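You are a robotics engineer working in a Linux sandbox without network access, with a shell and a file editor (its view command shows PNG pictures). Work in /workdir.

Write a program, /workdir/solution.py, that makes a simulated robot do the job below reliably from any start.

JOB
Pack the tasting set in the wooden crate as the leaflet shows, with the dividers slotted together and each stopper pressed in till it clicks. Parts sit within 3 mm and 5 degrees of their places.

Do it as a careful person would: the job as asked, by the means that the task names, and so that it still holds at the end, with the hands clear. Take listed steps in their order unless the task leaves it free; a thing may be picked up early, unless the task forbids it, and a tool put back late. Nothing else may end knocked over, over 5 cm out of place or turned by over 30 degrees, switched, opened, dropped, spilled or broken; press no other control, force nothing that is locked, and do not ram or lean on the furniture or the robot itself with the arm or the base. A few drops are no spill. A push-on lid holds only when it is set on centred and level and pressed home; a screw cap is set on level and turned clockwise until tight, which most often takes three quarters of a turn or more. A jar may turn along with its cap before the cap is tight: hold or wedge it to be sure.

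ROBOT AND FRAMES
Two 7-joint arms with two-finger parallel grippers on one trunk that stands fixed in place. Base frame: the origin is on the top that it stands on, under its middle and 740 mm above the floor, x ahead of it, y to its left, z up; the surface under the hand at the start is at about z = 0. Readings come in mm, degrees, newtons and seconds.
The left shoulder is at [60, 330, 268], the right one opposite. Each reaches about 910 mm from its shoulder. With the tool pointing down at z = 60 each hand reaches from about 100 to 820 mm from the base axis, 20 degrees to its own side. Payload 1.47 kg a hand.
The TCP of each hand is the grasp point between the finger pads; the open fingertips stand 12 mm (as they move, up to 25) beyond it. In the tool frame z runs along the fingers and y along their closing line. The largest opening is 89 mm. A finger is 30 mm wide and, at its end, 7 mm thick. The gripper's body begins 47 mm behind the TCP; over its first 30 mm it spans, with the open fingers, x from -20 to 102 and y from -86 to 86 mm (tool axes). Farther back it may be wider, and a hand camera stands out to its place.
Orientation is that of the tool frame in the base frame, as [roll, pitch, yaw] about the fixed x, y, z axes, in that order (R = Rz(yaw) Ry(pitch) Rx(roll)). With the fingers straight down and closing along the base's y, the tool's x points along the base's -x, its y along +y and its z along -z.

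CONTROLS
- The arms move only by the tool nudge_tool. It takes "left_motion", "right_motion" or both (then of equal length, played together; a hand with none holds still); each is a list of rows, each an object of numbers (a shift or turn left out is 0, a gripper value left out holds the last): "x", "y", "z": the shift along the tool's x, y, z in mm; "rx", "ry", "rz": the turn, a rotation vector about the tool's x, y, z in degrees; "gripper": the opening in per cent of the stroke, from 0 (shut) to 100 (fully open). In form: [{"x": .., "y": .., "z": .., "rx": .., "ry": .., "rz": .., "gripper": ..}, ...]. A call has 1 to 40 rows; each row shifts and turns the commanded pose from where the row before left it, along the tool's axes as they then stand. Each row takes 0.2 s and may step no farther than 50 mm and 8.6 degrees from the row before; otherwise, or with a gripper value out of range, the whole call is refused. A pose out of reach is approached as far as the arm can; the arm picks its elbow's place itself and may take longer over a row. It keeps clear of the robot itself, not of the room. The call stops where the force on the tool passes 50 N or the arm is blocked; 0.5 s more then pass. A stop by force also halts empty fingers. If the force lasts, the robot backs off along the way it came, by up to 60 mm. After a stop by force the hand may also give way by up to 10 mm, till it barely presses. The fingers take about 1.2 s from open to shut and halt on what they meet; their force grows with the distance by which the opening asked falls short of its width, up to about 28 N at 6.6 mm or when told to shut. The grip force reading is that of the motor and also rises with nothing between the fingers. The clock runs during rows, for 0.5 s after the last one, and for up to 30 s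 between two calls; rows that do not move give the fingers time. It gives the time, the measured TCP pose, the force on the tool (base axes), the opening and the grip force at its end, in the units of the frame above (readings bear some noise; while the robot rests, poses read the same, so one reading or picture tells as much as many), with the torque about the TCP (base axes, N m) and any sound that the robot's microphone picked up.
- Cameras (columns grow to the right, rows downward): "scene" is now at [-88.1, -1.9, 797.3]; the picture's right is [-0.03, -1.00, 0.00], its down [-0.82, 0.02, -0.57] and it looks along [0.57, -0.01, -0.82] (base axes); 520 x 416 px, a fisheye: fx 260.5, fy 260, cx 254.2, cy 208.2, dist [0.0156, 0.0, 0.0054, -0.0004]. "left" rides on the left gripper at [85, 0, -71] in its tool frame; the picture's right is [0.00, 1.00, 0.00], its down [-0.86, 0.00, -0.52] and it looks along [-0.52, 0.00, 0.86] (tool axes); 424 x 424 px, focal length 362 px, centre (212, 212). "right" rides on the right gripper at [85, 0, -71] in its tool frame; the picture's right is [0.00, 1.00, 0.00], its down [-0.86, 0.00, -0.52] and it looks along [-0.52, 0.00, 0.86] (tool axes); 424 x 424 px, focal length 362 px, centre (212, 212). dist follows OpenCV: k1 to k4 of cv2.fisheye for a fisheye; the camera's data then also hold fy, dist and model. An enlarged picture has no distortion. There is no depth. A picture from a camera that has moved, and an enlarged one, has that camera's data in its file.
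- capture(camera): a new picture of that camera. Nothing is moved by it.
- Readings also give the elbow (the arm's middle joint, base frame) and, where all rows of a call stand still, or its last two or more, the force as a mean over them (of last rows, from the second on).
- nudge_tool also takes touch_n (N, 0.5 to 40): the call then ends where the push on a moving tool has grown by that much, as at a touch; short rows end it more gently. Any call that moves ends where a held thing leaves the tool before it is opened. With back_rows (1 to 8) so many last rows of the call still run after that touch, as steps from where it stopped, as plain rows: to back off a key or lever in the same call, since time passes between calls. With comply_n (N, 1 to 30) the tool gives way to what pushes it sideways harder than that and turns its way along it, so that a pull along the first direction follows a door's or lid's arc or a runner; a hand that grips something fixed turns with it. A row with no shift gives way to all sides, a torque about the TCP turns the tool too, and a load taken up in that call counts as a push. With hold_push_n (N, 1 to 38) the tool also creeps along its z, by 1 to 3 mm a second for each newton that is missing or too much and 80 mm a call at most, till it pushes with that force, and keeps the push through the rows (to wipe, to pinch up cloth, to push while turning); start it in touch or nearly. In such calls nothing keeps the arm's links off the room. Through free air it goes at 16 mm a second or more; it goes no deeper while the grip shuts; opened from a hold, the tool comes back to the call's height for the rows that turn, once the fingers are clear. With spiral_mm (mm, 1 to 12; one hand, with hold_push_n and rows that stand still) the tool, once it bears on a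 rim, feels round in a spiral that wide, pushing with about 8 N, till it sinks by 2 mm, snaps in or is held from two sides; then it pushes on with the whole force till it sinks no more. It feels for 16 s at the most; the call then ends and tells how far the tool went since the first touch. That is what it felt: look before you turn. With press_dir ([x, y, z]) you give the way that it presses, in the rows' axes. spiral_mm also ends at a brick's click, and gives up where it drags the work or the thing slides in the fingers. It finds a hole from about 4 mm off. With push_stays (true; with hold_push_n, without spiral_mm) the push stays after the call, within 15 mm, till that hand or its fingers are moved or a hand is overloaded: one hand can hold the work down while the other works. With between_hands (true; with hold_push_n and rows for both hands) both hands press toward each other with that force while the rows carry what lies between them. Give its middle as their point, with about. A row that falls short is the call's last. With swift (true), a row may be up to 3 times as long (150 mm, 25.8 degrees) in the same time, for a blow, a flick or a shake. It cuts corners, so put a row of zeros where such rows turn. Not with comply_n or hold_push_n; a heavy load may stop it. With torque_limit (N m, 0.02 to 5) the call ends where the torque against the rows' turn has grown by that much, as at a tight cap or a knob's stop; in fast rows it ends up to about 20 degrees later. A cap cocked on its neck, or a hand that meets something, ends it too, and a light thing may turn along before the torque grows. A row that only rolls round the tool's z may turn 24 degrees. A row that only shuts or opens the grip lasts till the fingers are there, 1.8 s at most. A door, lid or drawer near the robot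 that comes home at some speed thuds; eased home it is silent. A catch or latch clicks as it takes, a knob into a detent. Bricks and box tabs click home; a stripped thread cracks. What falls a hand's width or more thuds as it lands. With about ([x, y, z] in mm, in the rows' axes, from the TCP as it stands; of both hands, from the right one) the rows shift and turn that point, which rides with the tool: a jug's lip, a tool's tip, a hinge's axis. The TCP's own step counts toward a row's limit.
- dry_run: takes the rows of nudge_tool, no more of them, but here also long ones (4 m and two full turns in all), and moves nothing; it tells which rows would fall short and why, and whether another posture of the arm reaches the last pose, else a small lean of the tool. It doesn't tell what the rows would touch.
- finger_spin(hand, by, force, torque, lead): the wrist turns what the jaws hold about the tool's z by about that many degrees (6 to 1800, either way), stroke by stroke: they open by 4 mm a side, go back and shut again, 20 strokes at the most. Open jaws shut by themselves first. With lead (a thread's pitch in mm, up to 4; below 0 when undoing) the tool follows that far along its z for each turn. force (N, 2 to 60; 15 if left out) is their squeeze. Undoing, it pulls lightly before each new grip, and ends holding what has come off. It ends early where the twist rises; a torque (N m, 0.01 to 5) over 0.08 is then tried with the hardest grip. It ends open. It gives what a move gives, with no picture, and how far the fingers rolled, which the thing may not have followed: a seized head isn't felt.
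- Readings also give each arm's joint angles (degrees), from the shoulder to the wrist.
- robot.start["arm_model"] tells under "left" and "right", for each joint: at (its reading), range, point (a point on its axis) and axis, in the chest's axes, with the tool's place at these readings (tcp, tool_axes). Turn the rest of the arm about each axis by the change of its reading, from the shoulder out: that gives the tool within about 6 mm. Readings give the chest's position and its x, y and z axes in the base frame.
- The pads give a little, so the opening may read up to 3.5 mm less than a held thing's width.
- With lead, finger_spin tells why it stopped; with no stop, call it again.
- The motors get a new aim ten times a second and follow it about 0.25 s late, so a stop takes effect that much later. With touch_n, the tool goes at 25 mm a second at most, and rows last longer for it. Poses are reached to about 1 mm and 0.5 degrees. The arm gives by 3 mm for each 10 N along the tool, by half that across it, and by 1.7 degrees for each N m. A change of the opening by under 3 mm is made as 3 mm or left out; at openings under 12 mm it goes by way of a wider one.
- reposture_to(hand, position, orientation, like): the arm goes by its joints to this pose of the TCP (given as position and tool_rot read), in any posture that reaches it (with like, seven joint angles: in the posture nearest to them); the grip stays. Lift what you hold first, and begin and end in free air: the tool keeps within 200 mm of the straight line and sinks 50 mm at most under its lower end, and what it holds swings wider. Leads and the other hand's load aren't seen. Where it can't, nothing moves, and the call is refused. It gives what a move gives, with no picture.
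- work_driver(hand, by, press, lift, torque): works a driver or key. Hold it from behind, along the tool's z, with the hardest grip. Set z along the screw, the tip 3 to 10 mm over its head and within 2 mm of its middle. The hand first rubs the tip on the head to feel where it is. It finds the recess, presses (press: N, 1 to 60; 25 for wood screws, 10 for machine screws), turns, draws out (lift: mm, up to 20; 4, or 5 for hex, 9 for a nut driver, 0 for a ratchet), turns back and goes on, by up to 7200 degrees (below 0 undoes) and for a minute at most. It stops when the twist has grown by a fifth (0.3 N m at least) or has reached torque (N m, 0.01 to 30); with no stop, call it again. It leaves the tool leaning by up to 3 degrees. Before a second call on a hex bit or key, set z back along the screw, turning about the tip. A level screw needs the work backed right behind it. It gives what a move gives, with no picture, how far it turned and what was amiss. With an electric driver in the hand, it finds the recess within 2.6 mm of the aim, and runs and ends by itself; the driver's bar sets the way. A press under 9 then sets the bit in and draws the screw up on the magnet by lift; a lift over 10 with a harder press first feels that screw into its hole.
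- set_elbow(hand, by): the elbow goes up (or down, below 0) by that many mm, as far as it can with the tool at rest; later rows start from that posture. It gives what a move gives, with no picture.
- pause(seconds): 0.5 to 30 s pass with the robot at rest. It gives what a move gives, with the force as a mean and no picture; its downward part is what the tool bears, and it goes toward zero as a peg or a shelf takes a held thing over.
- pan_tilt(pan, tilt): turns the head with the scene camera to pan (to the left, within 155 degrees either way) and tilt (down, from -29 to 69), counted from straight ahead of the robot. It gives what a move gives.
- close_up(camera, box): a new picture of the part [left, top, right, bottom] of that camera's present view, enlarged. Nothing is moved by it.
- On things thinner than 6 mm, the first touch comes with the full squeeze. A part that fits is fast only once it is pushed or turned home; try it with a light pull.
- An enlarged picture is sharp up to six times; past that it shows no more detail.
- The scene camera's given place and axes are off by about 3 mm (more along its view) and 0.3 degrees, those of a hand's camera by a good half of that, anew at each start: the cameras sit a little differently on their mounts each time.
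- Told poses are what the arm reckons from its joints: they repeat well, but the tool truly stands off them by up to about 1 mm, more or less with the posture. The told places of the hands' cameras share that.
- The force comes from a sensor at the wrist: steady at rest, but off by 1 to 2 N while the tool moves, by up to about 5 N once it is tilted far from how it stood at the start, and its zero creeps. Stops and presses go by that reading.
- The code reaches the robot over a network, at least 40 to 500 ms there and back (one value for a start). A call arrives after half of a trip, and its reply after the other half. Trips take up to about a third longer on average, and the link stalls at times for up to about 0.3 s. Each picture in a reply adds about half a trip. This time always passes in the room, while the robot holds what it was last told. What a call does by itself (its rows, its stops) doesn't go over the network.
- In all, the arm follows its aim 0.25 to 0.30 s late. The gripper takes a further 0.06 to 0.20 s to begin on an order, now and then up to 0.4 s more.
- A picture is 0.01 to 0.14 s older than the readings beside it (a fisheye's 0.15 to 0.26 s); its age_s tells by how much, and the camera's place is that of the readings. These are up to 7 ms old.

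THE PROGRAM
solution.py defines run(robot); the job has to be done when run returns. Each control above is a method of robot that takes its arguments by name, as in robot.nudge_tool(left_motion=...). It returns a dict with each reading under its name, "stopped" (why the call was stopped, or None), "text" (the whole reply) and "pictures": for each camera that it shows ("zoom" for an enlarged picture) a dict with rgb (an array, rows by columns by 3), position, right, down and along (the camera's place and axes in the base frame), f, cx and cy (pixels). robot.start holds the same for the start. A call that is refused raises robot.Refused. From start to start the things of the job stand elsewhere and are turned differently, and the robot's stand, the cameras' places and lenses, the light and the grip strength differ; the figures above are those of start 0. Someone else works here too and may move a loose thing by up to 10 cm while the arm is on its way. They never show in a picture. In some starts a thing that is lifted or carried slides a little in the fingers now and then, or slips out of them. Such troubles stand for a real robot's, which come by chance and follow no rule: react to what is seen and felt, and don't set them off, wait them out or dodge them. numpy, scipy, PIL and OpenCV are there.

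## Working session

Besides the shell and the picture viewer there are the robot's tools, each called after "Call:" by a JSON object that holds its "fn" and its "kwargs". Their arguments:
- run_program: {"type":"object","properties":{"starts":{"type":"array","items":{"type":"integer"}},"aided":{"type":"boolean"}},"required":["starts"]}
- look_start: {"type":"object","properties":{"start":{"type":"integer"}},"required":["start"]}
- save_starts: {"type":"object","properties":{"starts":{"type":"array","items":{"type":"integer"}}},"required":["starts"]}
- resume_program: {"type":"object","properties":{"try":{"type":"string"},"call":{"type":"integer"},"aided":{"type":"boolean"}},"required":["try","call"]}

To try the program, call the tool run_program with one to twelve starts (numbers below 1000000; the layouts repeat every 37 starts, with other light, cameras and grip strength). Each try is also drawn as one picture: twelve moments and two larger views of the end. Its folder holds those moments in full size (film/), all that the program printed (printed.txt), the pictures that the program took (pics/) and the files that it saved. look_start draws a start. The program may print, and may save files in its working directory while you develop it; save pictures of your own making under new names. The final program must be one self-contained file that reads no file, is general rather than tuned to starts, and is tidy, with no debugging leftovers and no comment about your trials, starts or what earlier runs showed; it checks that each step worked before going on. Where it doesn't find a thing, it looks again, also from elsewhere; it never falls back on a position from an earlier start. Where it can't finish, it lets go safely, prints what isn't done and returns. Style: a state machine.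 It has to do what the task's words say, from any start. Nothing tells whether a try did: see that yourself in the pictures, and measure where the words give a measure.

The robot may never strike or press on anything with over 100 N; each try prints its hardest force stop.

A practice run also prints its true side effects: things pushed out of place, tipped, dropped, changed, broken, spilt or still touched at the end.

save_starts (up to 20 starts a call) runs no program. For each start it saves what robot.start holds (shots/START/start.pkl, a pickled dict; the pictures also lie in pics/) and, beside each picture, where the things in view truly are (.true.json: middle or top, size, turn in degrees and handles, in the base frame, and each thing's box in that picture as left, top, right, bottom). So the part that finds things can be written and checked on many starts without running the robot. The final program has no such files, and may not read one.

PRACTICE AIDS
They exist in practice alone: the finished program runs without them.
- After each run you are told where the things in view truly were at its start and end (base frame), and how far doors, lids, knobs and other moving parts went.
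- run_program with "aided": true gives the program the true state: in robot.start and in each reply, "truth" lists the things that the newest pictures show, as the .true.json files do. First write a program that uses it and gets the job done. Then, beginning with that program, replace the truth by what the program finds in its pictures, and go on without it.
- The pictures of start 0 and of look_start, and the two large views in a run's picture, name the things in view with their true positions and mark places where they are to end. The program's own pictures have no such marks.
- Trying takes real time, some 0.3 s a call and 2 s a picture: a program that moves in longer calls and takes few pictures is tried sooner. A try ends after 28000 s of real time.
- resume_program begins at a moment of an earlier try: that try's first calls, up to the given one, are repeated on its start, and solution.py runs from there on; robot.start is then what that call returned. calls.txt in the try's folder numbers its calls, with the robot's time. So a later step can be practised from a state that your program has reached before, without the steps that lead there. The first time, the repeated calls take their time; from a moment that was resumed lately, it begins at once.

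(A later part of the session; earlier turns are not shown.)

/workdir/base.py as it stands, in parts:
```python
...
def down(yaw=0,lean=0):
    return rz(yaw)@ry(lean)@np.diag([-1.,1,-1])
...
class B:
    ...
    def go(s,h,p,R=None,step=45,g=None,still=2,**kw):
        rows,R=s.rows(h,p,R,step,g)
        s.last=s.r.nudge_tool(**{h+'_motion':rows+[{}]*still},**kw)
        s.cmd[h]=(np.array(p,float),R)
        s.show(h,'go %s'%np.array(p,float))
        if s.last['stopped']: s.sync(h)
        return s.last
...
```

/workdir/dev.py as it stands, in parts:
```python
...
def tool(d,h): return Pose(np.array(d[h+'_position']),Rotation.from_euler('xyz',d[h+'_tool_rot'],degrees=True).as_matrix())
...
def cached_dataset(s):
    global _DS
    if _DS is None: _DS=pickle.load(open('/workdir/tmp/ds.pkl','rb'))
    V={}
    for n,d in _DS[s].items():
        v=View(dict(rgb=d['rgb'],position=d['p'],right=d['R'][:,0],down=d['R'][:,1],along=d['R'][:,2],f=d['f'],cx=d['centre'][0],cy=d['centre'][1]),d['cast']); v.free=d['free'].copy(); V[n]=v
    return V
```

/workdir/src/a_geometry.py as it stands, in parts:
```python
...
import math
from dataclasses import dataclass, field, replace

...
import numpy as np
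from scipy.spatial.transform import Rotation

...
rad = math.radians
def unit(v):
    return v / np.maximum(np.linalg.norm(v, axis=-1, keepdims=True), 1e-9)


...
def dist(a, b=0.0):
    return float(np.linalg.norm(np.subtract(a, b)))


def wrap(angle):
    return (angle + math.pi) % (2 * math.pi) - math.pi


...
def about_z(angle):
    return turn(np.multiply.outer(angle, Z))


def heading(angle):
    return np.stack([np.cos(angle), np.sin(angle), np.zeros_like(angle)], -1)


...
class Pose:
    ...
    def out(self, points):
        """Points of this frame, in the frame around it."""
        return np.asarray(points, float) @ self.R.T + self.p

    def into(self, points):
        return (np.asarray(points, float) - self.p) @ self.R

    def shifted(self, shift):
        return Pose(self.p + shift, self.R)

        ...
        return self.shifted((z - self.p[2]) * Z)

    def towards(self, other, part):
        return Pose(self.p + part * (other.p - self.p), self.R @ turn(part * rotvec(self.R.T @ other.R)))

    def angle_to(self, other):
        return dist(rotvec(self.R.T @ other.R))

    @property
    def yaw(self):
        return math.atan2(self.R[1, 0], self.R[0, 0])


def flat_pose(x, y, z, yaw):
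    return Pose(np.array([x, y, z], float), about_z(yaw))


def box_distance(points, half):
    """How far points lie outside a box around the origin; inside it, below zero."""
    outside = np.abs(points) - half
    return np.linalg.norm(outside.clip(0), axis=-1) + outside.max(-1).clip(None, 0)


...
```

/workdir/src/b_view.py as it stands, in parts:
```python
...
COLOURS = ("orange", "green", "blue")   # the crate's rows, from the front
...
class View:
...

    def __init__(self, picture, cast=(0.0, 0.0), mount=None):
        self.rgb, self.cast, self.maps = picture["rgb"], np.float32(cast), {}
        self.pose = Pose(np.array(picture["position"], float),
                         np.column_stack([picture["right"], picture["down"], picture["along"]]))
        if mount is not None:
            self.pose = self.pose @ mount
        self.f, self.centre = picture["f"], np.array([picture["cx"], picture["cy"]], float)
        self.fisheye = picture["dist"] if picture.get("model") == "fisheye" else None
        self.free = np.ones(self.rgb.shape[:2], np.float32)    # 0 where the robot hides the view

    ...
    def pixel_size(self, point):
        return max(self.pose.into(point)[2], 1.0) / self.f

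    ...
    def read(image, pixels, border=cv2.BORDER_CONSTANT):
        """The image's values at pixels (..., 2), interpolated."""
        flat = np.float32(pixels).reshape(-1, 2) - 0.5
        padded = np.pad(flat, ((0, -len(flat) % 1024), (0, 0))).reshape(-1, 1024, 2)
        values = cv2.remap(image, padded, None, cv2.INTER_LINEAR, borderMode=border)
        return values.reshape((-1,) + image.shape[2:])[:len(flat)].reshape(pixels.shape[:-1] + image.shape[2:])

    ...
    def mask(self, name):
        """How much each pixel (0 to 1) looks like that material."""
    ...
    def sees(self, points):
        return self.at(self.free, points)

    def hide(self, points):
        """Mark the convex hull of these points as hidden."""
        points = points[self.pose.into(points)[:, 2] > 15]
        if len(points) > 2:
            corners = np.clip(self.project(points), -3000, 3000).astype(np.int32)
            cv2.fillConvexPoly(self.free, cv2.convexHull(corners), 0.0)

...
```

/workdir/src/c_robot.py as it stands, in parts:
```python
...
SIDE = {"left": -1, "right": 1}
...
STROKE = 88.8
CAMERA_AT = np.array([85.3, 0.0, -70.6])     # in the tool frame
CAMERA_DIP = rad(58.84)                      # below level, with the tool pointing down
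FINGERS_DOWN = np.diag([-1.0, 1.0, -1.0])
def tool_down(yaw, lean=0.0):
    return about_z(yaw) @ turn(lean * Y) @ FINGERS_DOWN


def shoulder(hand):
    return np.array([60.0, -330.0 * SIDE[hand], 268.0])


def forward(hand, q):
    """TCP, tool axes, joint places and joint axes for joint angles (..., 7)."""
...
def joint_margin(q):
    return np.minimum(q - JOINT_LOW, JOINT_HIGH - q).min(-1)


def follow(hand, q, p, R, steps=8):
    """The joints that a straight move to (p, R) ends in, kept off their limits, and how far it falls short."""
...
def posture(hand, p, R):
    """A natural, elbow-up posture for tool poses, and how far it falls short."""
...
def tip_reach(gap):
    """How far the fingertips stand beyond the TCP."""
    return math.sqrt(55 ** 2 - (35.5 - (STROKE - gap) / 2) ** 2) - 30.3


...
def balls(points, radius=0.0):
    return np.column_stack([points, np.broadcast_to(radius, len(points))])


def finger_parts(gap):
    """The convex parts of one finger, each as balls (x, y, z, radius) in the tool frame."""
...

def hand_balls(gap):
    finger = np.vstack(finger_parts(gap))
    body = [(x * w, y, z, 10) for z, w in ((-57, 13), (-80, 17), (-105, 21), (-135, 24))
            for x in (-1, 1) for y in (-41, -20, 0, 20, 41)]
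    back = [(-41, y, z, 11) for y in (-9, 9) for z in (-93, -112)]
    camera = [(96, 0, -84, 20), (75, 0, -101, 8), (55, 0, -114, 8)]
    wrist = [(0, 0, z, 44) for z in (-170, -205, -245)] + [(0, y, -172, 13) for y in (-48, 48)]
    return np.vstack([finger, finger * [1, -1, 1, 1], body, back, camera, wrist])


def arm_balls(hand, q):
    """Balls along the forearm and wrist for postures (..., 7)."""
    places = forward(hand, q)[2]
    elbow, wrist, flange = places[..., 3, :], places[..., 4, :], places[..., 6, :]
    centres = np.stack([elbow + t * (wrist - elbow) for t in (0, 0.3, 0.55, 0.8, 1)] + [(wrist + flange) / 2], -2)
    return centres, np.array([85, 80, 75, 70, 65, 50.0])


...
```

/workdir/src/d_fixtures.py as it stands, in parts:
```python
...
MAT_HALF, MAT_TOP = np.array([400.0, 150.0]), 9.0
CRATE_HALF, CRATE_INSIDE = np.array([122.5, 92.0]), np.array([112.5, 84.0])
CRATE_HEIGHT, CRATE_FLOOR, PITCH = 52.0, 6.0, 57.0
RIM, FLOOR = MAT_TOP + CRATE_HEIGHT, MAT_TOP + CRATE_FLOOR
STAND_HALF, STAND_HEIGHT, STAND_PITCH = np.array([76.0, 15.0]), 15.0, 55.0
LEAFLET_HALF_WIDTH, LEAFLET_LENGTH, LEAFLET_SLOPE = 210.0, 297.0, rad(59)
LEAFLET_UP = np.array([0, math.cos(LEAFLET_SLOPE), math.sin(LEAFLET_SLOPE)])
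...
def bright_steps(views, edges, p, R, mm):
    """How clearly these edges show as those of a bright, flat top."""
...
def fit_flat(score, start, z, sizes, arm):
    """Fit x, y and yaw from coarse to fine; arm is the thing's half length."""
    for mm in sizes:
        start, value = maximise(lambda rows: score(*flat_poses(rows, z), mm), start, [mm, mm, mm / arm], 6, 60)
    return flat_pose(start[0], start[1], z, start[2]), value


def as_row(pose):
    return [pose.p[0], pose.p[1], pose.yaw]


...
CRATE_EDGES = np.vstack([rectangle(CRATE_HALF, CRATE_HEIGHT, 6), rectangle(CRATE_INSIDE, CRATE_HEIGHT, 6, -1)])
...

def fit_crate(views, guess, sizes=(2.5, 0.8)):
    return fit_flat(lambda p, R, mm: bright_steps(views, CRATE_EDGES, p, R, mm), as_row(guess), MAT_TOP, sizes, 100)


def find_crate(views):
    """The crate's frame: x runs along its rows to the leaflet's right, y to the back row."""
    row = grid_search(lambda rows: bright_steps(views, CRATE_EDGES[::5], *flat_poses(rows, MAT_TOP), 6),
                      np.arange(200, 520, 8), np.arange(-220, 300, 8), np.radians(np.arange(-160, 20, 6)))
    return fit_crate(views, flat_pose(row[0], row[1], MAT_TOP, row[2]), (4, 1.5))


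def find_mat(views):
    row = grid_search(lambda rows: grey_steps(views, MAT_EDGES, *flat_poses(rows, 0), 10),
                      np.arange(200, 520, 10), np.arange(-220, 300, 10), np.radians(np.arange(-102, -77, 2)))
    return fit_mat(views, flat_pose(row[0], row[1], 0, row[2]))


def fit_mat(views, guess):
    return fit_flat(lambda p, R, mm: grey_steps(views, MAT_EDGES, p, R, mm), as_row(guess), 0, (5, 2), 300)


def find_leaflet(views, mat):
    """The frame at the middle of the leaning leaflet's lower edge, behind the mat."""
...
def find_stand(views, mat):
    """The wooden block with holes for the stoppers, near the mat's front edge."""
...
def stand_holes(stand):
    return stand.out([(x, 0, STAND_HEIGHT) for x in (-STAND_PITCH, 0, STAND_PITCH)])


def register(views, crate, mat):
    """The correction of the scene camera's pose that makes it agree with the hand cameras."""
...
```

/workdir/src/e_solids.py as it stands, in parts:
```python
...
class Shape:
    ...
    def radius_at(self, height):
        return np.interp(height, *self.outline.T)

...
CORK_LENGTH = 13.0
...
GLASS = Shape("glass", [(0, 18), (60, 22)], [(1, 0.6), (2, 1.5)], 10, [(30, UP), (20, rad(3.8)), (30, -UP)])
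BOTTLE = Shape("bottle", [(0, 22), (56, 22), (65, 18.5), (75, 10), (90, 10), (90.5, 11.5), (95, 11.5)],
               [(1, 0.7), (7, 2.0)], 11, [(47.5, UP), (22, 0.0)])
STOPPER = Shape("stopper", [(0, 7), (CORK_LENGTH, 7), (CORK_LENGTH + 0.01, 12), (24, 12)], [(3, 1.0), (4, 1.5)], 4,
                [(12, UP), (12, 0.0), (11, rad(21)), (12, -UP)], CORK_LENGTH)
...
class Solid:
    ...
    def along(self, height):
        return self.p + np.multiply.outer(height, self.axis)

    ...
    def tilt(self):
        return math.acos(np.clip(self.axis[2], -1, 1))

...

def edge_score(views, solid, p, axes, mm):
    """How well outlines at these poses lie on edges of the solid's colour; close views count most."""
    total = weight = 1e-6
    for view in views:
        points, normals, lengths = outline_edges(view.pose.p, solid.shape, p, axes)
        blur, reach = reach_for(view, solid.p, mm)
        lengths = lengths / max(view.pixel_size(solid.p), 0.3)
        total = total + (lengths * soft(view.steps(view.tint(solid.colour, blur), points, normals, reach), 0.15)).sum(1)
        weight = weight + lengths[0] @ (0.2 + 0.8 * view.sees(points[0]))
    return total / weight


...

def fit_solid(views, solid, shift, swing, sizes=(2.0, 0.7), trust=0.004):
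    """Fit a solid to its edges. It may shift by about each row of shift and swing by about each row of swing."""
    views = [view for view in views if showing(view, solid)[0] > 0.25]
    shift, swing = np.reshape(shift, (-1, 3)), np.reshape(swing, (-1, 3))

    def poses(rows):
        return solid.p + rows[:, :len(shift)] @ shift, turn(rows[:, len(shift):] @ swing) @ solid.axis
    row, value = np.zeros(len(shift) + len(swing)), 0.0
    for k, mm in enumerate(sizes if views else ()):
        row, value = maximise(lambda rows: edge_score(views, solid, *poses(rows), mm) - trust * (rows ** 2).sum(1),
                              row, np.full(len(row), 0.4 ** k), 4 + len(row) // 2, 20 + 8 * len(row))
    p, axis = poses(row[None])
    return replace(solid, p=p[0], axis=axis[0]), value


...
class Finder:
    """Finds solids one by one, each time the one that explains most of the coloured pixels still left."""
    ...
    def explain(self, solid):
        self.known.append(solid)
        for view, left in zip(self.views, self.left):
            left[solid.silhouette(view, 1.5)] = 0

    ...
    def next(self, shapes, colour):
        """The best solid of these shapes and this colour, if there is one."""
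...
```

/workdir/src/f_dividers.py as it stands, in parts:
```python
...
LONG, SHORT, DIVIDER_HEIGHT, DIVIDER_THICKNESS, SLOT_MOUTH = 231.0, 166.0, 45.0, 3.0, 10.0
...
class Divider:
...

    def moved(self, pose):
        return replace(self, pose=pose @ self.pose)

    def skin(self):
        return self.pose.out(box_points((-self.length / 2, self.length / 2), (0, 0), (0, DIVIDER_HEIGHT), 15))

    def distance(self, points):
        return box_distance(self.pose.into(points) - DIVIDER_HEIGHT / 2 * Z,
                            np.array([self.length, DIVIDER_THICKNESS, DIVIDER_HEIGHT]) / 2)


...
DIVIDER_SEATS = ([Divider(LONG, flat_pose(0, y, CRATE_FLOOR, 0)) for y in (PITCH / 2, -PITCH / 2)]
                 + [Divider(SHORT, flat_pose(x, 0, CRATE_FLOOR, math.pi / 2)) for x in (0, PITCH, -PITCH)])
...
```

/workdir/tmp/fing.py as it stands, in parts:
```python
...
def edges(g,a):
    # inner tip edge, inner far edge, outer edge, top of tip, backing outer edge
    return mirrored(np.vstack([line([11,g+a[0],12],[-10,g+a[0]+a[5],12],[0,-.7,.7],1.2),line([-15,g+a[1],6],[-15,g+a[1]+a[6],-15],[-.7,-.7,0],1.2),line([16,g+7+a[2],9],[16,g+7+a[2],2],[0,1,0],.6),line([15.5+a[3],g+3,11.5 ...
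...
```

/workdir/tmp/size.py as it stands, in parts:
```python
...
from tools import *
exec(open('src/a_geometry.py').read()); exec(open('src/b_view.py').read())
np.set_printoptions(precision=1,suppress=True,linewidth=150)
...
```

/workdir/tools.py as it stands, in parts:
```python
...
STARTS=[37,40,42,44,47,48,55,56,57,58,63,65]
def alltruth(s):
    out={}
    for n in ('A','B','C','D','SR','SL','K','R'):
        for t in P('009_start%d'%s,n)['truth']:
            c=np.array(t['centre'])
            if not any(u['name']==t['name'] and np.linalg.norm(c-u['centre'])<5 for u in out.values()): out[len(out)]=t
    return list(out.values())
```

View /workdir/tmp/m.png

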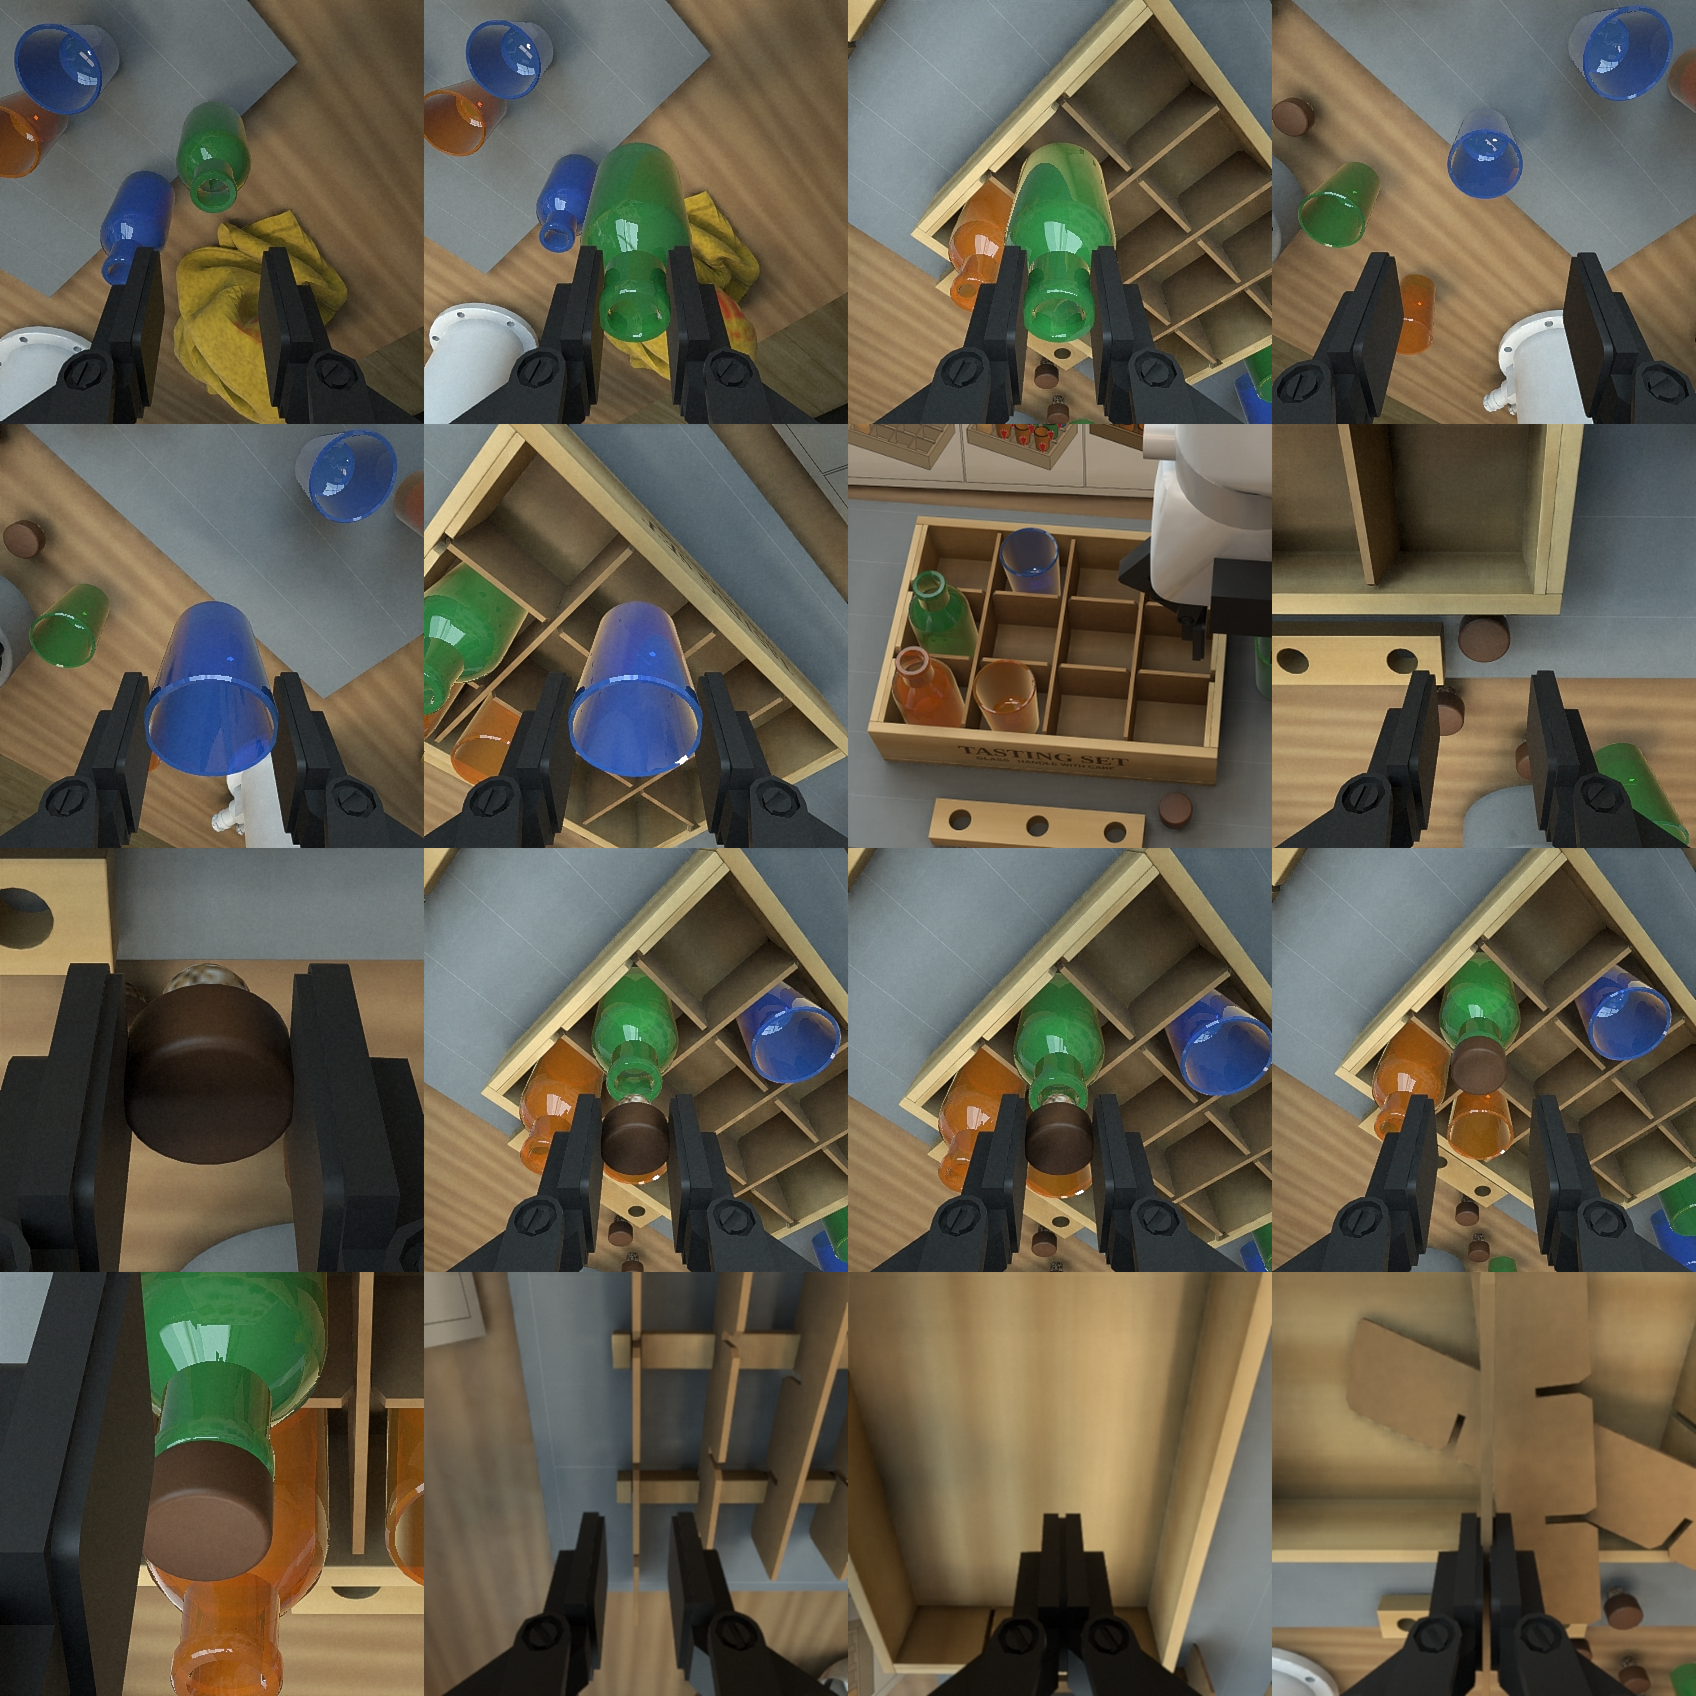

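```bash
cd /workdir && python3 - <<'E'
def sub(f,a,b,n=1):
    s=open(f).read(); assert s.count(a)>=1,(f,a); open(f,'w').write(s.replace(a,b) if n==0 else s.replace(a,b,n))
sub('src/a_geometry.py',"from dataclasses import dataclass, field, replace","from collections import Counter\nfrom dataclasses import dataclass, replace")
sub('src/a_geometry.py',"from scipy.spatial.transform","from scipy.spatial import cKDTree\nfrom scipy.spatial.transform")
sub('src/b_view.py',"cast=(0.0, 0.0), mount=None):","cast=(0.0, 0.0)):")
sub('src/b_view.py',"        if mount is not None:\n            self.pose = self.pose @ mount\n","")
sub('src/d_fixtures.py','''def fit_crate(views, guess, sizes=(2.5, 0.8)):
    return fit_flat(lambda p, R, mm: bright_steps(views, CRATE_EDGES, p, R, mm), as_row(guess), MAT_TOP, sizes, 100)
''','''def fit_crate(views, guess, sizes=(2.5, 0.8), edges=CRATE_EDGES):
    """The crate's frame, and the score of the part of its edges that is in view."""
    pose, value = fit_flat(lambda p, R, mm: bright_steps(views, edges, p, R, mm), as_row(guess), MAT_TOP, sizes, 100)
    return pose, value / max(np.mean([view.sees(pose.out(edges[:, :3])) for view in views]), 0.1)
''')
sub('src/e_solids.py','''def edge_score(views, solid, p, axes, mm):
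    """How well outlines at these poses lie on edges of the solid's colour; close views count most."""''','''def edge_score(views, solid, p, axes, mm, floor):
    """How well outlines at these poses lie, above the floor, on edges of the solid's colour; close views count most."""''')
sub('src/e_solids.py',"        lengths = lengths / max(view.pixel_size(solid.p), 0.3)","        lengths = lengths * (points[..., 2] > floor) / max(view.pixel_size(solid.p), 0.3)")
sub('src/e_solids.py',"sizes=(2.0, 0.7), trust=0.004):","sizes=(2.0, 0.7), floor=-10.0):")
sub('src/e_solids.py',"*poses(rows), mm) - trust * (rows ** 2).sum(1),","*poses(rows), mm, floor) - 0.004 * (rows ** 2).sum(1),")
sub('src/e_solids.py','''    def distance(self, points):
        height = (points - self.p) @ self.axis''','''    def frames(self, reference):
        """The frames in which it looks the same; the first has its y axis level, or along the reference."""
        side = unit(np.cross(Z, self.axis)) if abs(self.axis[2]) < 0.9 else unit(reference - (reference @ self.axis) * self.axis)
        return np.column_stack([np.cross(side, self.axis), side, self.axis]) @ about_z(np.radians(np.arange(0, 360, 15)))

    def distance(self, points):
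        height = (points - self.p) @ self.axis''')
sub('src/f_dividers.py','''    def moved(self, pose):''','''    @property
    def p(self):
        return self.pose.p

    def frames(self, _):
        return self.pose.R @ about_z(np.array([0, math.pi]))

    def moved(self, pose):''')
E
cat > src/g_world.py <<'E'


# ---------------------------------------------------------------- the table as a whole

def place(shape, colour, column):
    """Where a solid is to end, in the crate's frame."""
    x, y = (column - 1.5) * PITCH, (COLOURS.index(colour) - 1) * PITCH
    return Solid(shape, colour, np.array([x, y, CRATE_FLOOR + shape.half]), Z)


def stopper_on(bottle):
    """A stopper that sits in the bottle's mouth, not yet pressed in."""
    return Solid(STOPPER, "brown", bottle.along(BOTTLE.half + STOPPER.half - CORK_LENGTH + 1), bottle.axis)


BOTTLE_PLACES = [place(BOTTLE, colour, 0) for colour in COLOURS]
GLASS_PLACES = [place(GLASS, colour, column) for colour in COLOURS for column in (1, 2, 3)]
TABLE = ((-60, -620), (690, 420))
WALL_X, RAIL_HEIGHT = 700.0, 21.0
AMPLE = 15.0        # more room than this makes no difference


def block_distance(pose, half, height, points):
    return box_distance(pose.into(points), np.append(half, height))


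def rod_distance(a, b, radius, points):
    a, b = np.array(a, float), np.array(b, float)
    part = ((points - a) @ (b - a) / dist(a, b) ** 2).clip(0, 1)
    return np.linalg.norm(points - a - part[..., None] * (b - a), axis=-1) - radius


def post_distance(x, y, radius, height, points):
    side, top = np.hypot(points[..., 0] - x, points[..., 1] - y) - radius, points[..., 2] - height
    return np.hypot(side.clip(0), top.clip(0)) + np.maximum(side, top).clip(None, 0)


def find_cloth(views):
    """Points that fill the yellow cloth: those that no view shows as anything else."""
    grid = np.stack(np.meshgrid(np.arange(0, 700, 6.0), np.arange(-760, -150, 6.0), np.arange(3, 64, 6.0)), -1).reshape(-1, 3)
    yellow = other = 0
    for view in views:
        cloth = cv2.morphologyEx(view.mask("yellow"), cv2.MORPH_CLOSE, np.ones((9, 9)))
        glass = sum(view.mask(name) for name in COLOURS)
        yellow = yellow + view.at(cloth * view.free, grid)
        other = other + view.at((1 - cloth - glass).clip(0) * view.free, grid)
    return grid[(yellow > 1.5) & (other < 0.5)]


class World:
    """What is known of the things on the table."""

    def __init__(self):
        self.mat = self.crate = self.stand = self.rack = self.leaflet = flat_pose(5000, 0, 0, 0)    # not seen yet
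        self.cloth = None
        self.racked, self.loose = [], []            # dividers and solids still to be packed
        self.seated = []                            # the filled ones of DIVIDER_SEATS
        self.packed = {}                            # place: the solid in it, in the crate's frame
        self.corked, self.pressed = set(), set()    # places of bottles

    def contents(self):
        solids = {place: solid.moved(self.crate) for place, solid in self.packed.items()}
        return [*solids.values()] + [stopper_on(solids[place]) for place in solids if place in self.corked]

    def wanted(self):
        """The shapes and colours of the solids that are not packed yet."""
        return Counter([(place.shape, place.colour) for place in BOTTLE_PLACES + GLASS_PLACES if place not in self.packed]
                       + [(STOPPER, "brown")] * (len(BOTTLE_PLACES) - len(self.corked)))

    def ground(self, points):
        """The height of what a thing would rest on at these places."""
        flat = points * [1, 1, 0]

        def on(pose, half):
            return (np.abs(pose.into(flat)[..., :2]) < half).all(-1)
        in_hole = np.linalg.norm(flat[..., None, :2] - stand_holes(self.stand)[:, :2], axis=-1).min(-1) < 13
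        return np.select([in_hole, on(self.stand, STAND_HALF), on(self.crate, CRATE_INSIDE), on(self.mat, MAT_HALF)],
                         [MAT_TOP + STAND_HEIGHT - CORK_LENGTH + 1, MAT_TOP + STAND_HEIGHT, FLOOR, MAT_TOP], 0.0)

    def wood_distance(self, points):
        return np.minimum(block_distance(self.crate, CRATE_HALF, CRATE_HEIGHT, points),
                          block_distance(self.stand, STAND_HALF, STAND_HEIGHT, points))

    def room(self, centres, radii, without=None, enough=AMPLE):
        """How far balls are from everything but the table, the mat, the crate and the stand."""
        x, y, z = np.moveaxis(self.leaflet.into(centres), -1, 0)
        leaflet = np.maximum.reduce([np.abs(x) - LEAFLET_HALF_WIDTH - 3, z * LEAFLET_UP[1] - y * LEAFLET_UP[2] - 3,
                                     y - 190, z - LEAFLET_LENGTH * LEAFLET_UP[2] - 5])
        room = np.minimum.reduce(
            [leaflet, WALL_X - centres[..., 0], block_distance(self.rack, (45, 100), RAIL_HEIGHT, centres),
             post_distance(0, 0, 53, 57, centres), box_distance(centres - [0, 0, 108], np.array([85, 31, 14])),
             rod_distance((-20, 0, 60), (-130, 0, 750), 28, centres)]
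            + [post_distance(*shoulder(hand)[:2], *size, centres) for hand in SIDE for size in ((68, 18), (60, 330))]) - radii
        radii = np.broadcast_to(radii, room.shape)
        low = centres[..., 2] - radii < 130 + enough
        points, sizes, nearest = centres[low], radii[low], room[low]
        for thing in self.racked + self.loose + self.contents():
            if without is None or dist(thing.p[:2], without.p[:2]) > 8:
                near = np.linalg.norm(points - thing.p, axis=-1) - sizes < enough + (125 if isinstance(thing, Divider) else 55)
                if near.any():
                    nearest[near] = np.minimum(nearest[near], thing.distance(points[near]) - sizes[near])
        if self.cloth is not None:
            near = box_distance(points - (self.cloth.mins + self.cloth.maxes) / 2, (self.cloth.maxes - self.cloth.mins) / 2) - sizes < enough
            nearest[near] = np.minimum(nearest[near], self.cloth.query(points[near])[0] - sizes[near])
        room[low] = nearest
        return room.clip(None, enough)

    def clearance(self, centres, radii, without=None):
        """The least room of each set of balls. Flat, firm things are known well, so less room is needed there."""
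        firm = np.minimum.reduce([centres[..., 2], block_distance(self.mat, MAT_HALF, MAT_TOP, centres), self.wood_distance(centres)])
        return np.minimum(4 * (firm - radii - 1.2), self.room(centres, radii, without)).min(-1)

    def spots(self, without, count):
        """Free, level places on which a thing can be set down."""
        grid = np.stack(np.meshgrid(np.arange(140, 620, 15.0), np.arange(-520, 420, 15.0), [0.0]), -1).reshape(-1, 3)
        grid[:, 2] = self.ground(grid)
        level = np.ptp(self.ground(grid[:, None] + 36 * heading(np.arange(8) * math.pi / 4)), axis=1) < 1
        room = np.minimum(self.room(grid + 15 * Z, 0.0, without, 100.0), self.wood_distance(grid))
        merit = np.where(level & (room > 45), room - 0.1 * np.linalg.norm(grid - [330, -200, 0], axis=1), -np.inf)
        spots = []
        while len(spots) < count and merit.max() > -np.inf:
            spots.append(grid[merit.argmax()])
            merit[np.linalg.norm(grid - spots[-1], axis=1) < 100] = -np.inf
        return spots

    def skyline(self):
        """A height that no loose thing reaches, wherever someone may have put it."""
        return max([RIM] + [MAT_TOP + 2 * solid.shape.half for solid in self.loose]) + 8
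E
cat > src/h_plan.py <<'E'


# ---------------------------------------------------------------- planning

BACK_OFF = 70.0         # a thing is looked at, and left, from this far
LEAN_COST = 12.0        # for each square radian
READY = {hand: np.radians([25, -25, 0, 120, 0, 85, 0]) for hand in SIDE}

# Where the pads may hold a solid: the height over its foot, the place on the pad (across, and back from the tip), a cost.
GRIPS = {GLASS: [(55, 0, 7, 0), (44, 0, 10, 0.5), (30, 0, 10, 1)],
         BOTTLE: [(84, 0, 8, 0), (44, 0, 11, 1.5), (30, 0, 11, 1.5), (16, 0, 11, 3)],
         STOPPER: [(18.5, x, 4, abs(x) / 3) for x in (0, 4, -4, 8, -8)] + [(18.5, x, 2.8, 7) for x in (11.5, -11.5)]}


@dataclass
class Grasp:
    thing: object       # as it lies in the tool frame
    width: float
    cost: float = 0.0

    @property
    def opening(self):
        """The gap with which the fingers come and go."""
        return 22.0 if isinstance(self.thing, Divider) else 2 * self.thing.shape.radius + 8

    def tool_poses(self, target, reference):
        """Places and turns of the tool with which the held thing is where the target is."""
        if isinstance(self.thing, Divider):
            own = self.thing.pose.R
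        else:
            side = unit(Y - self.thing.axis[1] * self.thing.axis)
            own = np.column_stack([np.cross(side, self.thing.axis), side, self.thing.axis])
        R = target.frames(reference) @ own.T
        return target.p - R @ self.thing.p, R


def solid_grasps(shape):
    """The ways to hold a solid across its axis, at every angle to the fingers, that its shape allows."""
    grasps, heights = [], np.linspace(-shape.half, shape.half, 96)
    for height, across, depth, cost in GRIPS[shape]:
        height -= shape.half
        tip = tip_reach(2 * shape.radius_at(height))
        for angle in np.radians(np.arange(-135, 136, 15)):
            axis = np.array([math.sin(angle), 0, -math.cos(angle)])
            solid = Solid(shape, "", np.array([across, 0, tip - depth]) - height * axis, axis)
            x, _, z = solid.along(heights).T
            width = 2 * shape.radius_at(heights[(np.abs(x) < 15) & (z < tip) & (z > tip - 43)]).max()
            hand = hand_balls(width)
            if (solid.distance(hand[:, :3]) - 1.3 * hand[:, 3]).min() > -0.6 and width < 2 * shape.radius_at(height) + 4:
                grasps.append(Grasp(solid, width, cost + 0.12 * abs(height * axis[0])))
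    return grasps


def divider_grasp(length):
    """At its middle, with the fingertips 21 mm below its top."""
    return Grasp(Divider(length, Pose((tip_reach(DIVIDER_THICKNESS) + DIVIDER_HEIGHT - 21) * Z, FINGERS_DOWN)), DIVIDER_THICKNESS)


@dataclass
class Station:
    """A tool pose at which a thing is taken or left, with the way out of it."""
    target: object
    pose: Pose
    way: np.ndarray
    q: np.ndarray       # the arm's posture, backed off
    cost: float

    @property
    def above(self):
        return self.pose.shifted(BACK_OFF * self.way)


@dataclass
class Plan:
    hand: str
    grasp: Grasp
    pick: Station
    put: Station

    @property
    def cost(self):
        return self.grasp.cost + self.pick.cost + self.put.cost


def carried(balls_, p, R):
    """Where the balls of the tool frame are, for a batch of tool poses."""
    return balls_[:, :3] @ R.swapaxes(-1, -2) + p[..., None, :], balls_[:, 3]


class Planner:
    def __init__(self, world, arms):
        self.world, self.arms = world, arms
        self.grasps = {shape: solid_grasps(shape) for shape in GRIPS}
        self.failed = []        # tool poses at which something went wrong

    def arm_cost(self, hand, q, short):
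        """What postures cost; endless where they fall short, lie at a limit or touch something."""
        margin = np.degrees(joint_margin(q))
        room = self.world.clearance(*arm_balls(hand, q))
        stretch = (rad(25) - q[..., 3]).clip(0) + (rad(15) - np.abs(q[..., 5])).clip(0)
        cost = 0.3 * (20 - margin).clip(0) + 0.3 * (AMPLE - room) + 20 * stretch + 0.7 * np.abs(q - self.arms.joints(hand)).max(-1)
        return np.where((short < 1) & (margin > 5) & (room > 0), cost, np.inf)

    def station(self, hand, targets, grasp, without, least=1.5):
        """The best station for any of the targets, with at least that much room for the hand."""
        poses = [grasp.tool_poses(target, self.world.crate.R[:, 1]) for target in targets]
        p, R = (np.concatenate(part) for part in zip(*poses))
        index = np.repeat(np.arange(len(targets)), len(poses[0][0]))
        opened = hand_balls(grasp.opening)
        keep = R[:, 2, 2] < 0.04
        p, R, index = p[keep], R[keep], index[keep]
        room = self.world.clearance(*carried(np.vstack([opened, finger_balls(grasp.width)]), p, R), without)
        if not (room > least).any():
            return None
        p, R, index, room = (part[room > least] for part in (p, R, index, room))
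        q, short = posture(hand, p, R)
        lean = np.arccos(-R[:, 2, 2].clip(-1, 1))
        cost = self.arm_cost(hand, q, short) + LEAN_COST * lean ** 2
        for pose in self.failed:
            cost += 20 * (np.linalg.norm(p - pose.p, axis=1) < 15) * (np.linalg.norm(R - pose.R, axis=(1, 2)) < 0.3)
        order = np.argsort(cost + 1.2 * (8 - room).clip(0))[:min(10, np.isfinite(cost).sum())]
        options = [(i, Z, 0.0) for i in order] + [(i, -R[i, :, 2], 2.0) for i in order if 0.2 < lean[i] < 1.1]
        if not options:
            return None
        order, way, extra = (np.array(part) for part in zip(*options))
        p, R, room = p[order], R[order], room[order]
        load = balls(grasp.thing.skin()[::3])
        for back in (8, 18, 32, 50, BACK_OFF):
            own = grasp.thing.distance(opened[:, :3] + back * way[:, None] @ R) - opened[:, 3]
            room = np.minimum.reduce([room, self.world.clearance(*carried(opened, p + back * way, R), without), 4 * own.min(1) - 3])
            if back > 30:
                room = np.minimum(room, 4 + self.world.room(*carried(load, p + back * way, R), without).min(1))
        q, short = follow(hand, q[order], p + BACK_OFF * way, R, 2)
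        cost = np.where((room > least) & (short < 1), cost[order] + extra + 1.2 * (8 - room).clip(0), np.inf)
        i = cost.argmin()
        return Station(targets[index[order[i]]], Pose(p[i], R[i]), way[i], q[i], cost[i]) if cost[i] < 70 else None

    def plan(self, hand, thing, goals):
        """The best way to bring a thing to one of the goals, which all have the same tilt."""
        if isinstance(thing, Divider):
            options = [(0.0, divider_grasp(thing.length))]
        else:
            options = [(grasp.cost + LEAN_COST * sum((math.acos(-grasp.thing.axis[2]) - end.tilt) ** 2 for end in (thing, goals[0])),
                        replace(grasp, thing=replace(grasp.thing, colour=thing.colour))) for grasp in self.grasps[thing.shape]]
        best = None
        for bound, grasp in sorted(options, key=lambda option: option[0]):
            if bound > (best.cost - 3 if best else 45):
                break
            pick = self.station(hand, [thing], grasp, thing)
            put = pick and self.station(hand, goals, grasp, thing)
            if put and (best is None or Plan(hand, grasp, pick, put).cost < best.cost):
                best = Plan(hand, grasp, pick, put)
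        return best

    def resting_goals(self, solid):
        """Sets of goals on the table: standing, lying, and a little above lying."""
        spots, shape = self.world.spots(solid, 5), solid.shape
        if spots:
            yield [replace(solid, p=spot + (shape.half + 1) * Z, axis=Z) for spot in spots]
            height, rise = shape.stances[1]
            for drop in (1, 5, 10):
                yield [replace(solid, p=spot + (height + drop) * Z, axis=math.cos(rise) * heading(yaw) + math.sin(rise) * Z)
                       for spot in spots[:3] for yaw in np.radians(np.arange(90, 271, 45))]

    def viewpoints(self, hand, point, count):
        """Tool poses from which the hand's camera sees a point closely, from different sides."""
        yaws = np.radians(np.arange(0, 360, 20))
        R = np.concatenate([tool_down(yaws, rad(dip) - CAMERA_DIP) for dip in (50, 66)])
        sight = R @ [-math.cos(CAMERA_DIP), 0, math.sin(CAMERA_DIP)]
        p = point - 290 * sight - R @ CAMERA_AT
        q, short = posture(hand, p, R)
        line_of_sight = point - np.arange(50, 200, 12)[:, None] * sight[:, None]
        hidden = np.minimum(self.world.room(line_of_sight, 0.0), self.world.wood_distance(line_of_sight)).min(1)
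        cost = self.arm_cost(hand, q, short) + np.repeat([0, 2], len(yaws)) + (12 - hidden).clip(0)
        cost[self.world.clearance(*carried(hand_balls(STROKE), p, R)) < 12] = np.inf
        chosen = []
        while len(chosen) < count and cost.min() < np.inf:
            chosen.append(cost.argmin())
            apart = np.abs(wrap(np.tile(yaws, 2) - yaws[chosen[-1] % len(yaws)]))
            cost += np.where(apart < rad(30), np.inf, 12 * (rad(110) - apart).clip(0))
        return [Pose(p[i], R[i]) for i in sorted(chosen, key=lambda i: q[i, 6])]

    def route(self, hand, goal, q_goal, load, floor):
        """Poses that lead to the goal: up, across as low as there is room above the floor, and down."""
        start, q_start = self.arms.tool(hand), self.arms.joints(hand)
        for knots in ([q_start, q_goal], [q_start, READY[hand], q_goal]):
            q = np.vstack([q_start] + [np.linspace(a, b, 2 + int(np.abs(a - b).max() / rad(4)))[1:] for a, b in zip(knots, knots[1:])])
            p, R = forward(hand, q)[:2]
            part = np.linspace(0, 1, len(q))[:, None]
            p += (1 - part) * (start.p - p[0]) + part * (goal.p - p[-1])
            R[0], R[-1], p[:, 2] = start.R, goal.R, np.linspace(start.p[2], goal.p[2], len(q))
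            centres, radii = carried(load, p, R)
            ends = self.world.clearance(centres[[0, -1]], radii).min()
            lowest = (p[:, 2] - (centres[..., 2] - radii).min(1)).max() + floor
            for level in lowest + np.array([0, 20, 45, 75, 110, 150, 200, 260]):
                across = np.column_stack([p[:, :2], p[:, 2].clip(level)])
                legs = [np.linspace(start.p, across[0], 5)[:-1], across, np.linspace(across[-1], goal.p, 5)[1:]]
                path, at = np.vstack(legs), np.r_[[0] * 4, 0:len(q), [-1] * 4]
                room = self.world.clearance(*carried(load, path, R[at]))
                if room.min() > min(ends, 8) - 2 and room[4:-4].min() > (min(ends, 12) - 2 if level < p[[0, -1], 2].max() else 12):
                    postures, short = follow(hand, q[at], path, R[at], 3)
                    if short.max() < 3 and self.world.clearance(*arm_balls(hand, postures)).min() > 0:
                        return [start, *map(Pose, across, R), goal]
        return None
E
python3 - <<'E'
def sub(f,a,b,n=1):
    s=open(f).read(); assert s.count(a)>=1,(f,a); open(f,'w').write(s.replace(a,b) if n==0 else s.replace(a,b,n))
sub('/workdir/src/c_robot.py','''def hand_balls(gap):
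    finger = np.vstack(finger_parts(gap))
''','''def finger_balls(gap):
    finger = np.vstack(finger_parts(gap))
    return np.vstack([finger, finger * [1, -1, 1, 1]])


def hand_balls(gap):
''')
sub('/workdir/src/c_robot.py',"np.vstack([finger, finger * [1, -1, 1, 1], body,","np.vstack([finger_balls(gap), body,")
E
cat > tmp/plan.py <<'E'
exec(open('/workdir/dev.py').read())
import os
def perceive(s):
    V=cached_dataset(s); T=alltruth(s); W=World()
    S=[V['SL'],V['SR']]; H=[V[n] for n in 'ABCD']
    crate,q=find_crate(S); mat,qm=find_mat(S); W.crate,qc=fit_crate([V['C']],crate,(5,2.5,.8)); W.mat,_=fit_mat(H,mat); mount=register(S,W.crate,W.mat)
    for v in S: v.pose=v.pose@mount
    W.leaflet,_=find_leaflet(S+[V['A'],V['C']],W.mat); W.stand,_=find_stand(S+[V['C'],V['B'],V['K']],W.mat)
    for v in V.values(): v.hide(W.leaflet.out([(x,0,0)+t*LEAFLET_UP for x in (-200,200) for t in (15,300)]))
    t0=time.time(); c=find_cloth(H+[V['SR']]); W.cloth=cKDTree(c); log=['cloth %s %s n=%d'%(c.min(0),c.max(0),len(c))]
    F=Finder(H+S+[V['K']],W.ground,TABLE)
    for col in (*COLOURS[::-1],'brown'):
        need=[sh for (sh,c_) in W.wanted().elements() if c_==col]
        while need:
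            b=F.next(list(dict.fromkeys(need)),col)
            if b is None: log.append('MISSING %s'%col); break
            W.loose.append(b); need.remove(b.shape); F.explain(b)
            if col=='brown': log.append('st %s t%.0f q%.2f'%(b.p,np.degrees(b.tilt),b.fit))
    for t in T:
        if 'bottle' in t['name'] or 'glass' in t['name']:
            c=[f for f in W.loose if f.colour in t['name'] and f.shape.name in t['name']]
            if not c: continue
            f=min(c,key=lambda f:dist(f.p,t['centre'])); e=f.p-t['centre']; et=np.degrees(f.tilt)-t['tilt']
            if dist(e)>3 or abs(et)>4: log.append('%s %s e=%s tilt %d/%.0f q%.2f'%(f,t['centre'],e,t['tilt'],np.degrees(f.tilt),f.fit))
    print(s,'t %.1f'%(time.time()-t0),' | '.join(log),flush=True)
    return dict(crate=(W.crate.p,W.crate.R),mat=(W.mat.p,W.mat.R),stand=(W.stand.p,W.stand.R),leaflet=(W.leaflet.p,W.leaflet.R),cloth=W.cloth.data,loose=[(b.shape.name,b.colour,b.p,b.axis,b.fit) for b in W.loose])
if __name__=='__main__':
    pickle.dump({s:perceive(s) for s in STARTS},open('tmp/worlds.pkl','wb'))
E
python3 tmp/plan.py
```

```text
37 t 7.6 cloth [ 168. -526.    3.] [ 372. -334.   63.] n=6541 | st [141.2  55.8  12. ] t0 q0.41 | st [197.   32.9  21. ] t0 q0.38 | st [97.1  7.8 12.7] t64 q0.52
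40 t 7.2 cloth [ 228. -622.    3.] [ 426. -430.   63.] n=6529 | st [241.9 -87.9  21. ] t0 q0.45 | st [ 187.4 -102.    11.5] t89 q0.58 | st [162.9 -51.6  12. ] t180 q0.55
42 t 6.6 cloth [ 216. -526.    3.] [ 426. -334.   63.] n=6614 | st [221.   36.   21.1] t67 q0.61 | st [157.   29.8  12. ] t0 q0.55 | st [227.3 183.8  24. ] t0 q0.54
44 t 7.2 cloth [ 216. -526.    3.] [ 420. -334.   63.] n=6344 | st [212.5  15.3  21. ] t0 q0.42 | st [173.1  37.9  12. ] t0 q0.50 | st [226.2 183.7  24. ] t0 q0.49
47 t 7.7 cloth [ 162. -574.    3.] [ 372. -382.   63.] n=5242 | st [139.5  -8.7  12. ] t0 q0.43 | st [177.7  24.4  24. ] t0 q0.60 | st [195.7 -47.3  21. ] t0 q0.48 | blue bottle [327.0, -394.0, 27.0] e=[-0.2 -2.6 -1.5] tilt 84/86 q0.60
48 t 6.2 cloth [ 228. -622.    3.] [ 426. -436.   63.] n=5629 | st [219.1  33.4  23.4] t61 q0.55 | st [220.1  92.4  26.1] t87 q0.52 | st [ 191.2 -108.    12. ] t0 q0.45 | orange bottle [298.0, -447.0, 26.0] e=[0.3 1.9 1.4] tilt 86/82 q0.41
55 t 6.2 cloth [ 228. -628.    3.] [ 426. -430.   63.] n=5945 | st [235.5 -65.   21. ] t0 q0.37 | st [ 164.3 -103.4   12. ] t0 q0.59 | st [225.6 -30.3  24.4] t51 q0.41 | orange bottle [186.0, -436.0, 22.0] e=[-0.6  0.2 -4. ] tilt 90/87 q0.51 | orange glass [444.0, -142.0, 39.0] e=[ 2.2 -1.3 -3.3] tilt 0/4 q0.46
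56 t 5.8 cloth [ 234. -622.    3.] [ 426. -430.   63.] n=6406 | st [190.1 -74.9  12. ] t0 q0.47 | st [238.  -55.8  21. ] t0 q0.45 | st [227.6  92.1  26.6] t66 q0.58
57 t 8.1 cloth [ 216. -526.    3.] [ 420. -334.   63.] n=6576 | st [221.8  31.7  18.7] t18 q0.34 | st [139.   53.8  12. ] t0 q0.57 | st [136.   6.  12.] t0 q0.56
58 t 6.5 cloth [ 222. -640.    3.] [ 378. -478.   63.] n=4725 | st [ 187.  -115.9   19.1] t66 q0.49 | st [172.4  41.3  25.6] t59 q0.48 | st [  85.4 -108.3   12. ] t0 q0.50 | orange bottle [214.0, -477.0, 22.0] e=[ 1.9  2.5 -0.2] tilt 90/89 q0.53
63 t 6.4 cloth [ 228. -622.    3.] [ 426. -430.   63.] n=6637 | st [181.4 -44.8  12. ] t0 q0.42 | st [ 219.8 -108.3   21. ] t0 q0.54 | st [138.8 -43.9  12. ] t0 q0.59 | blue glass [182.0, -194.0, 34.0] e=[-4.7  0.7 -4. ] tilt 16/0 q0.58
65 t 7.2 cloth [ 216. -526.    3.] [ 426. -328.   63.] n=6588 | st [186.5  10.8  14.9] t5 q0.45 | st [132.   59.5  11.7] t67 q0.63 | st [169.2  54.7  12. ] t180 q0.45
```

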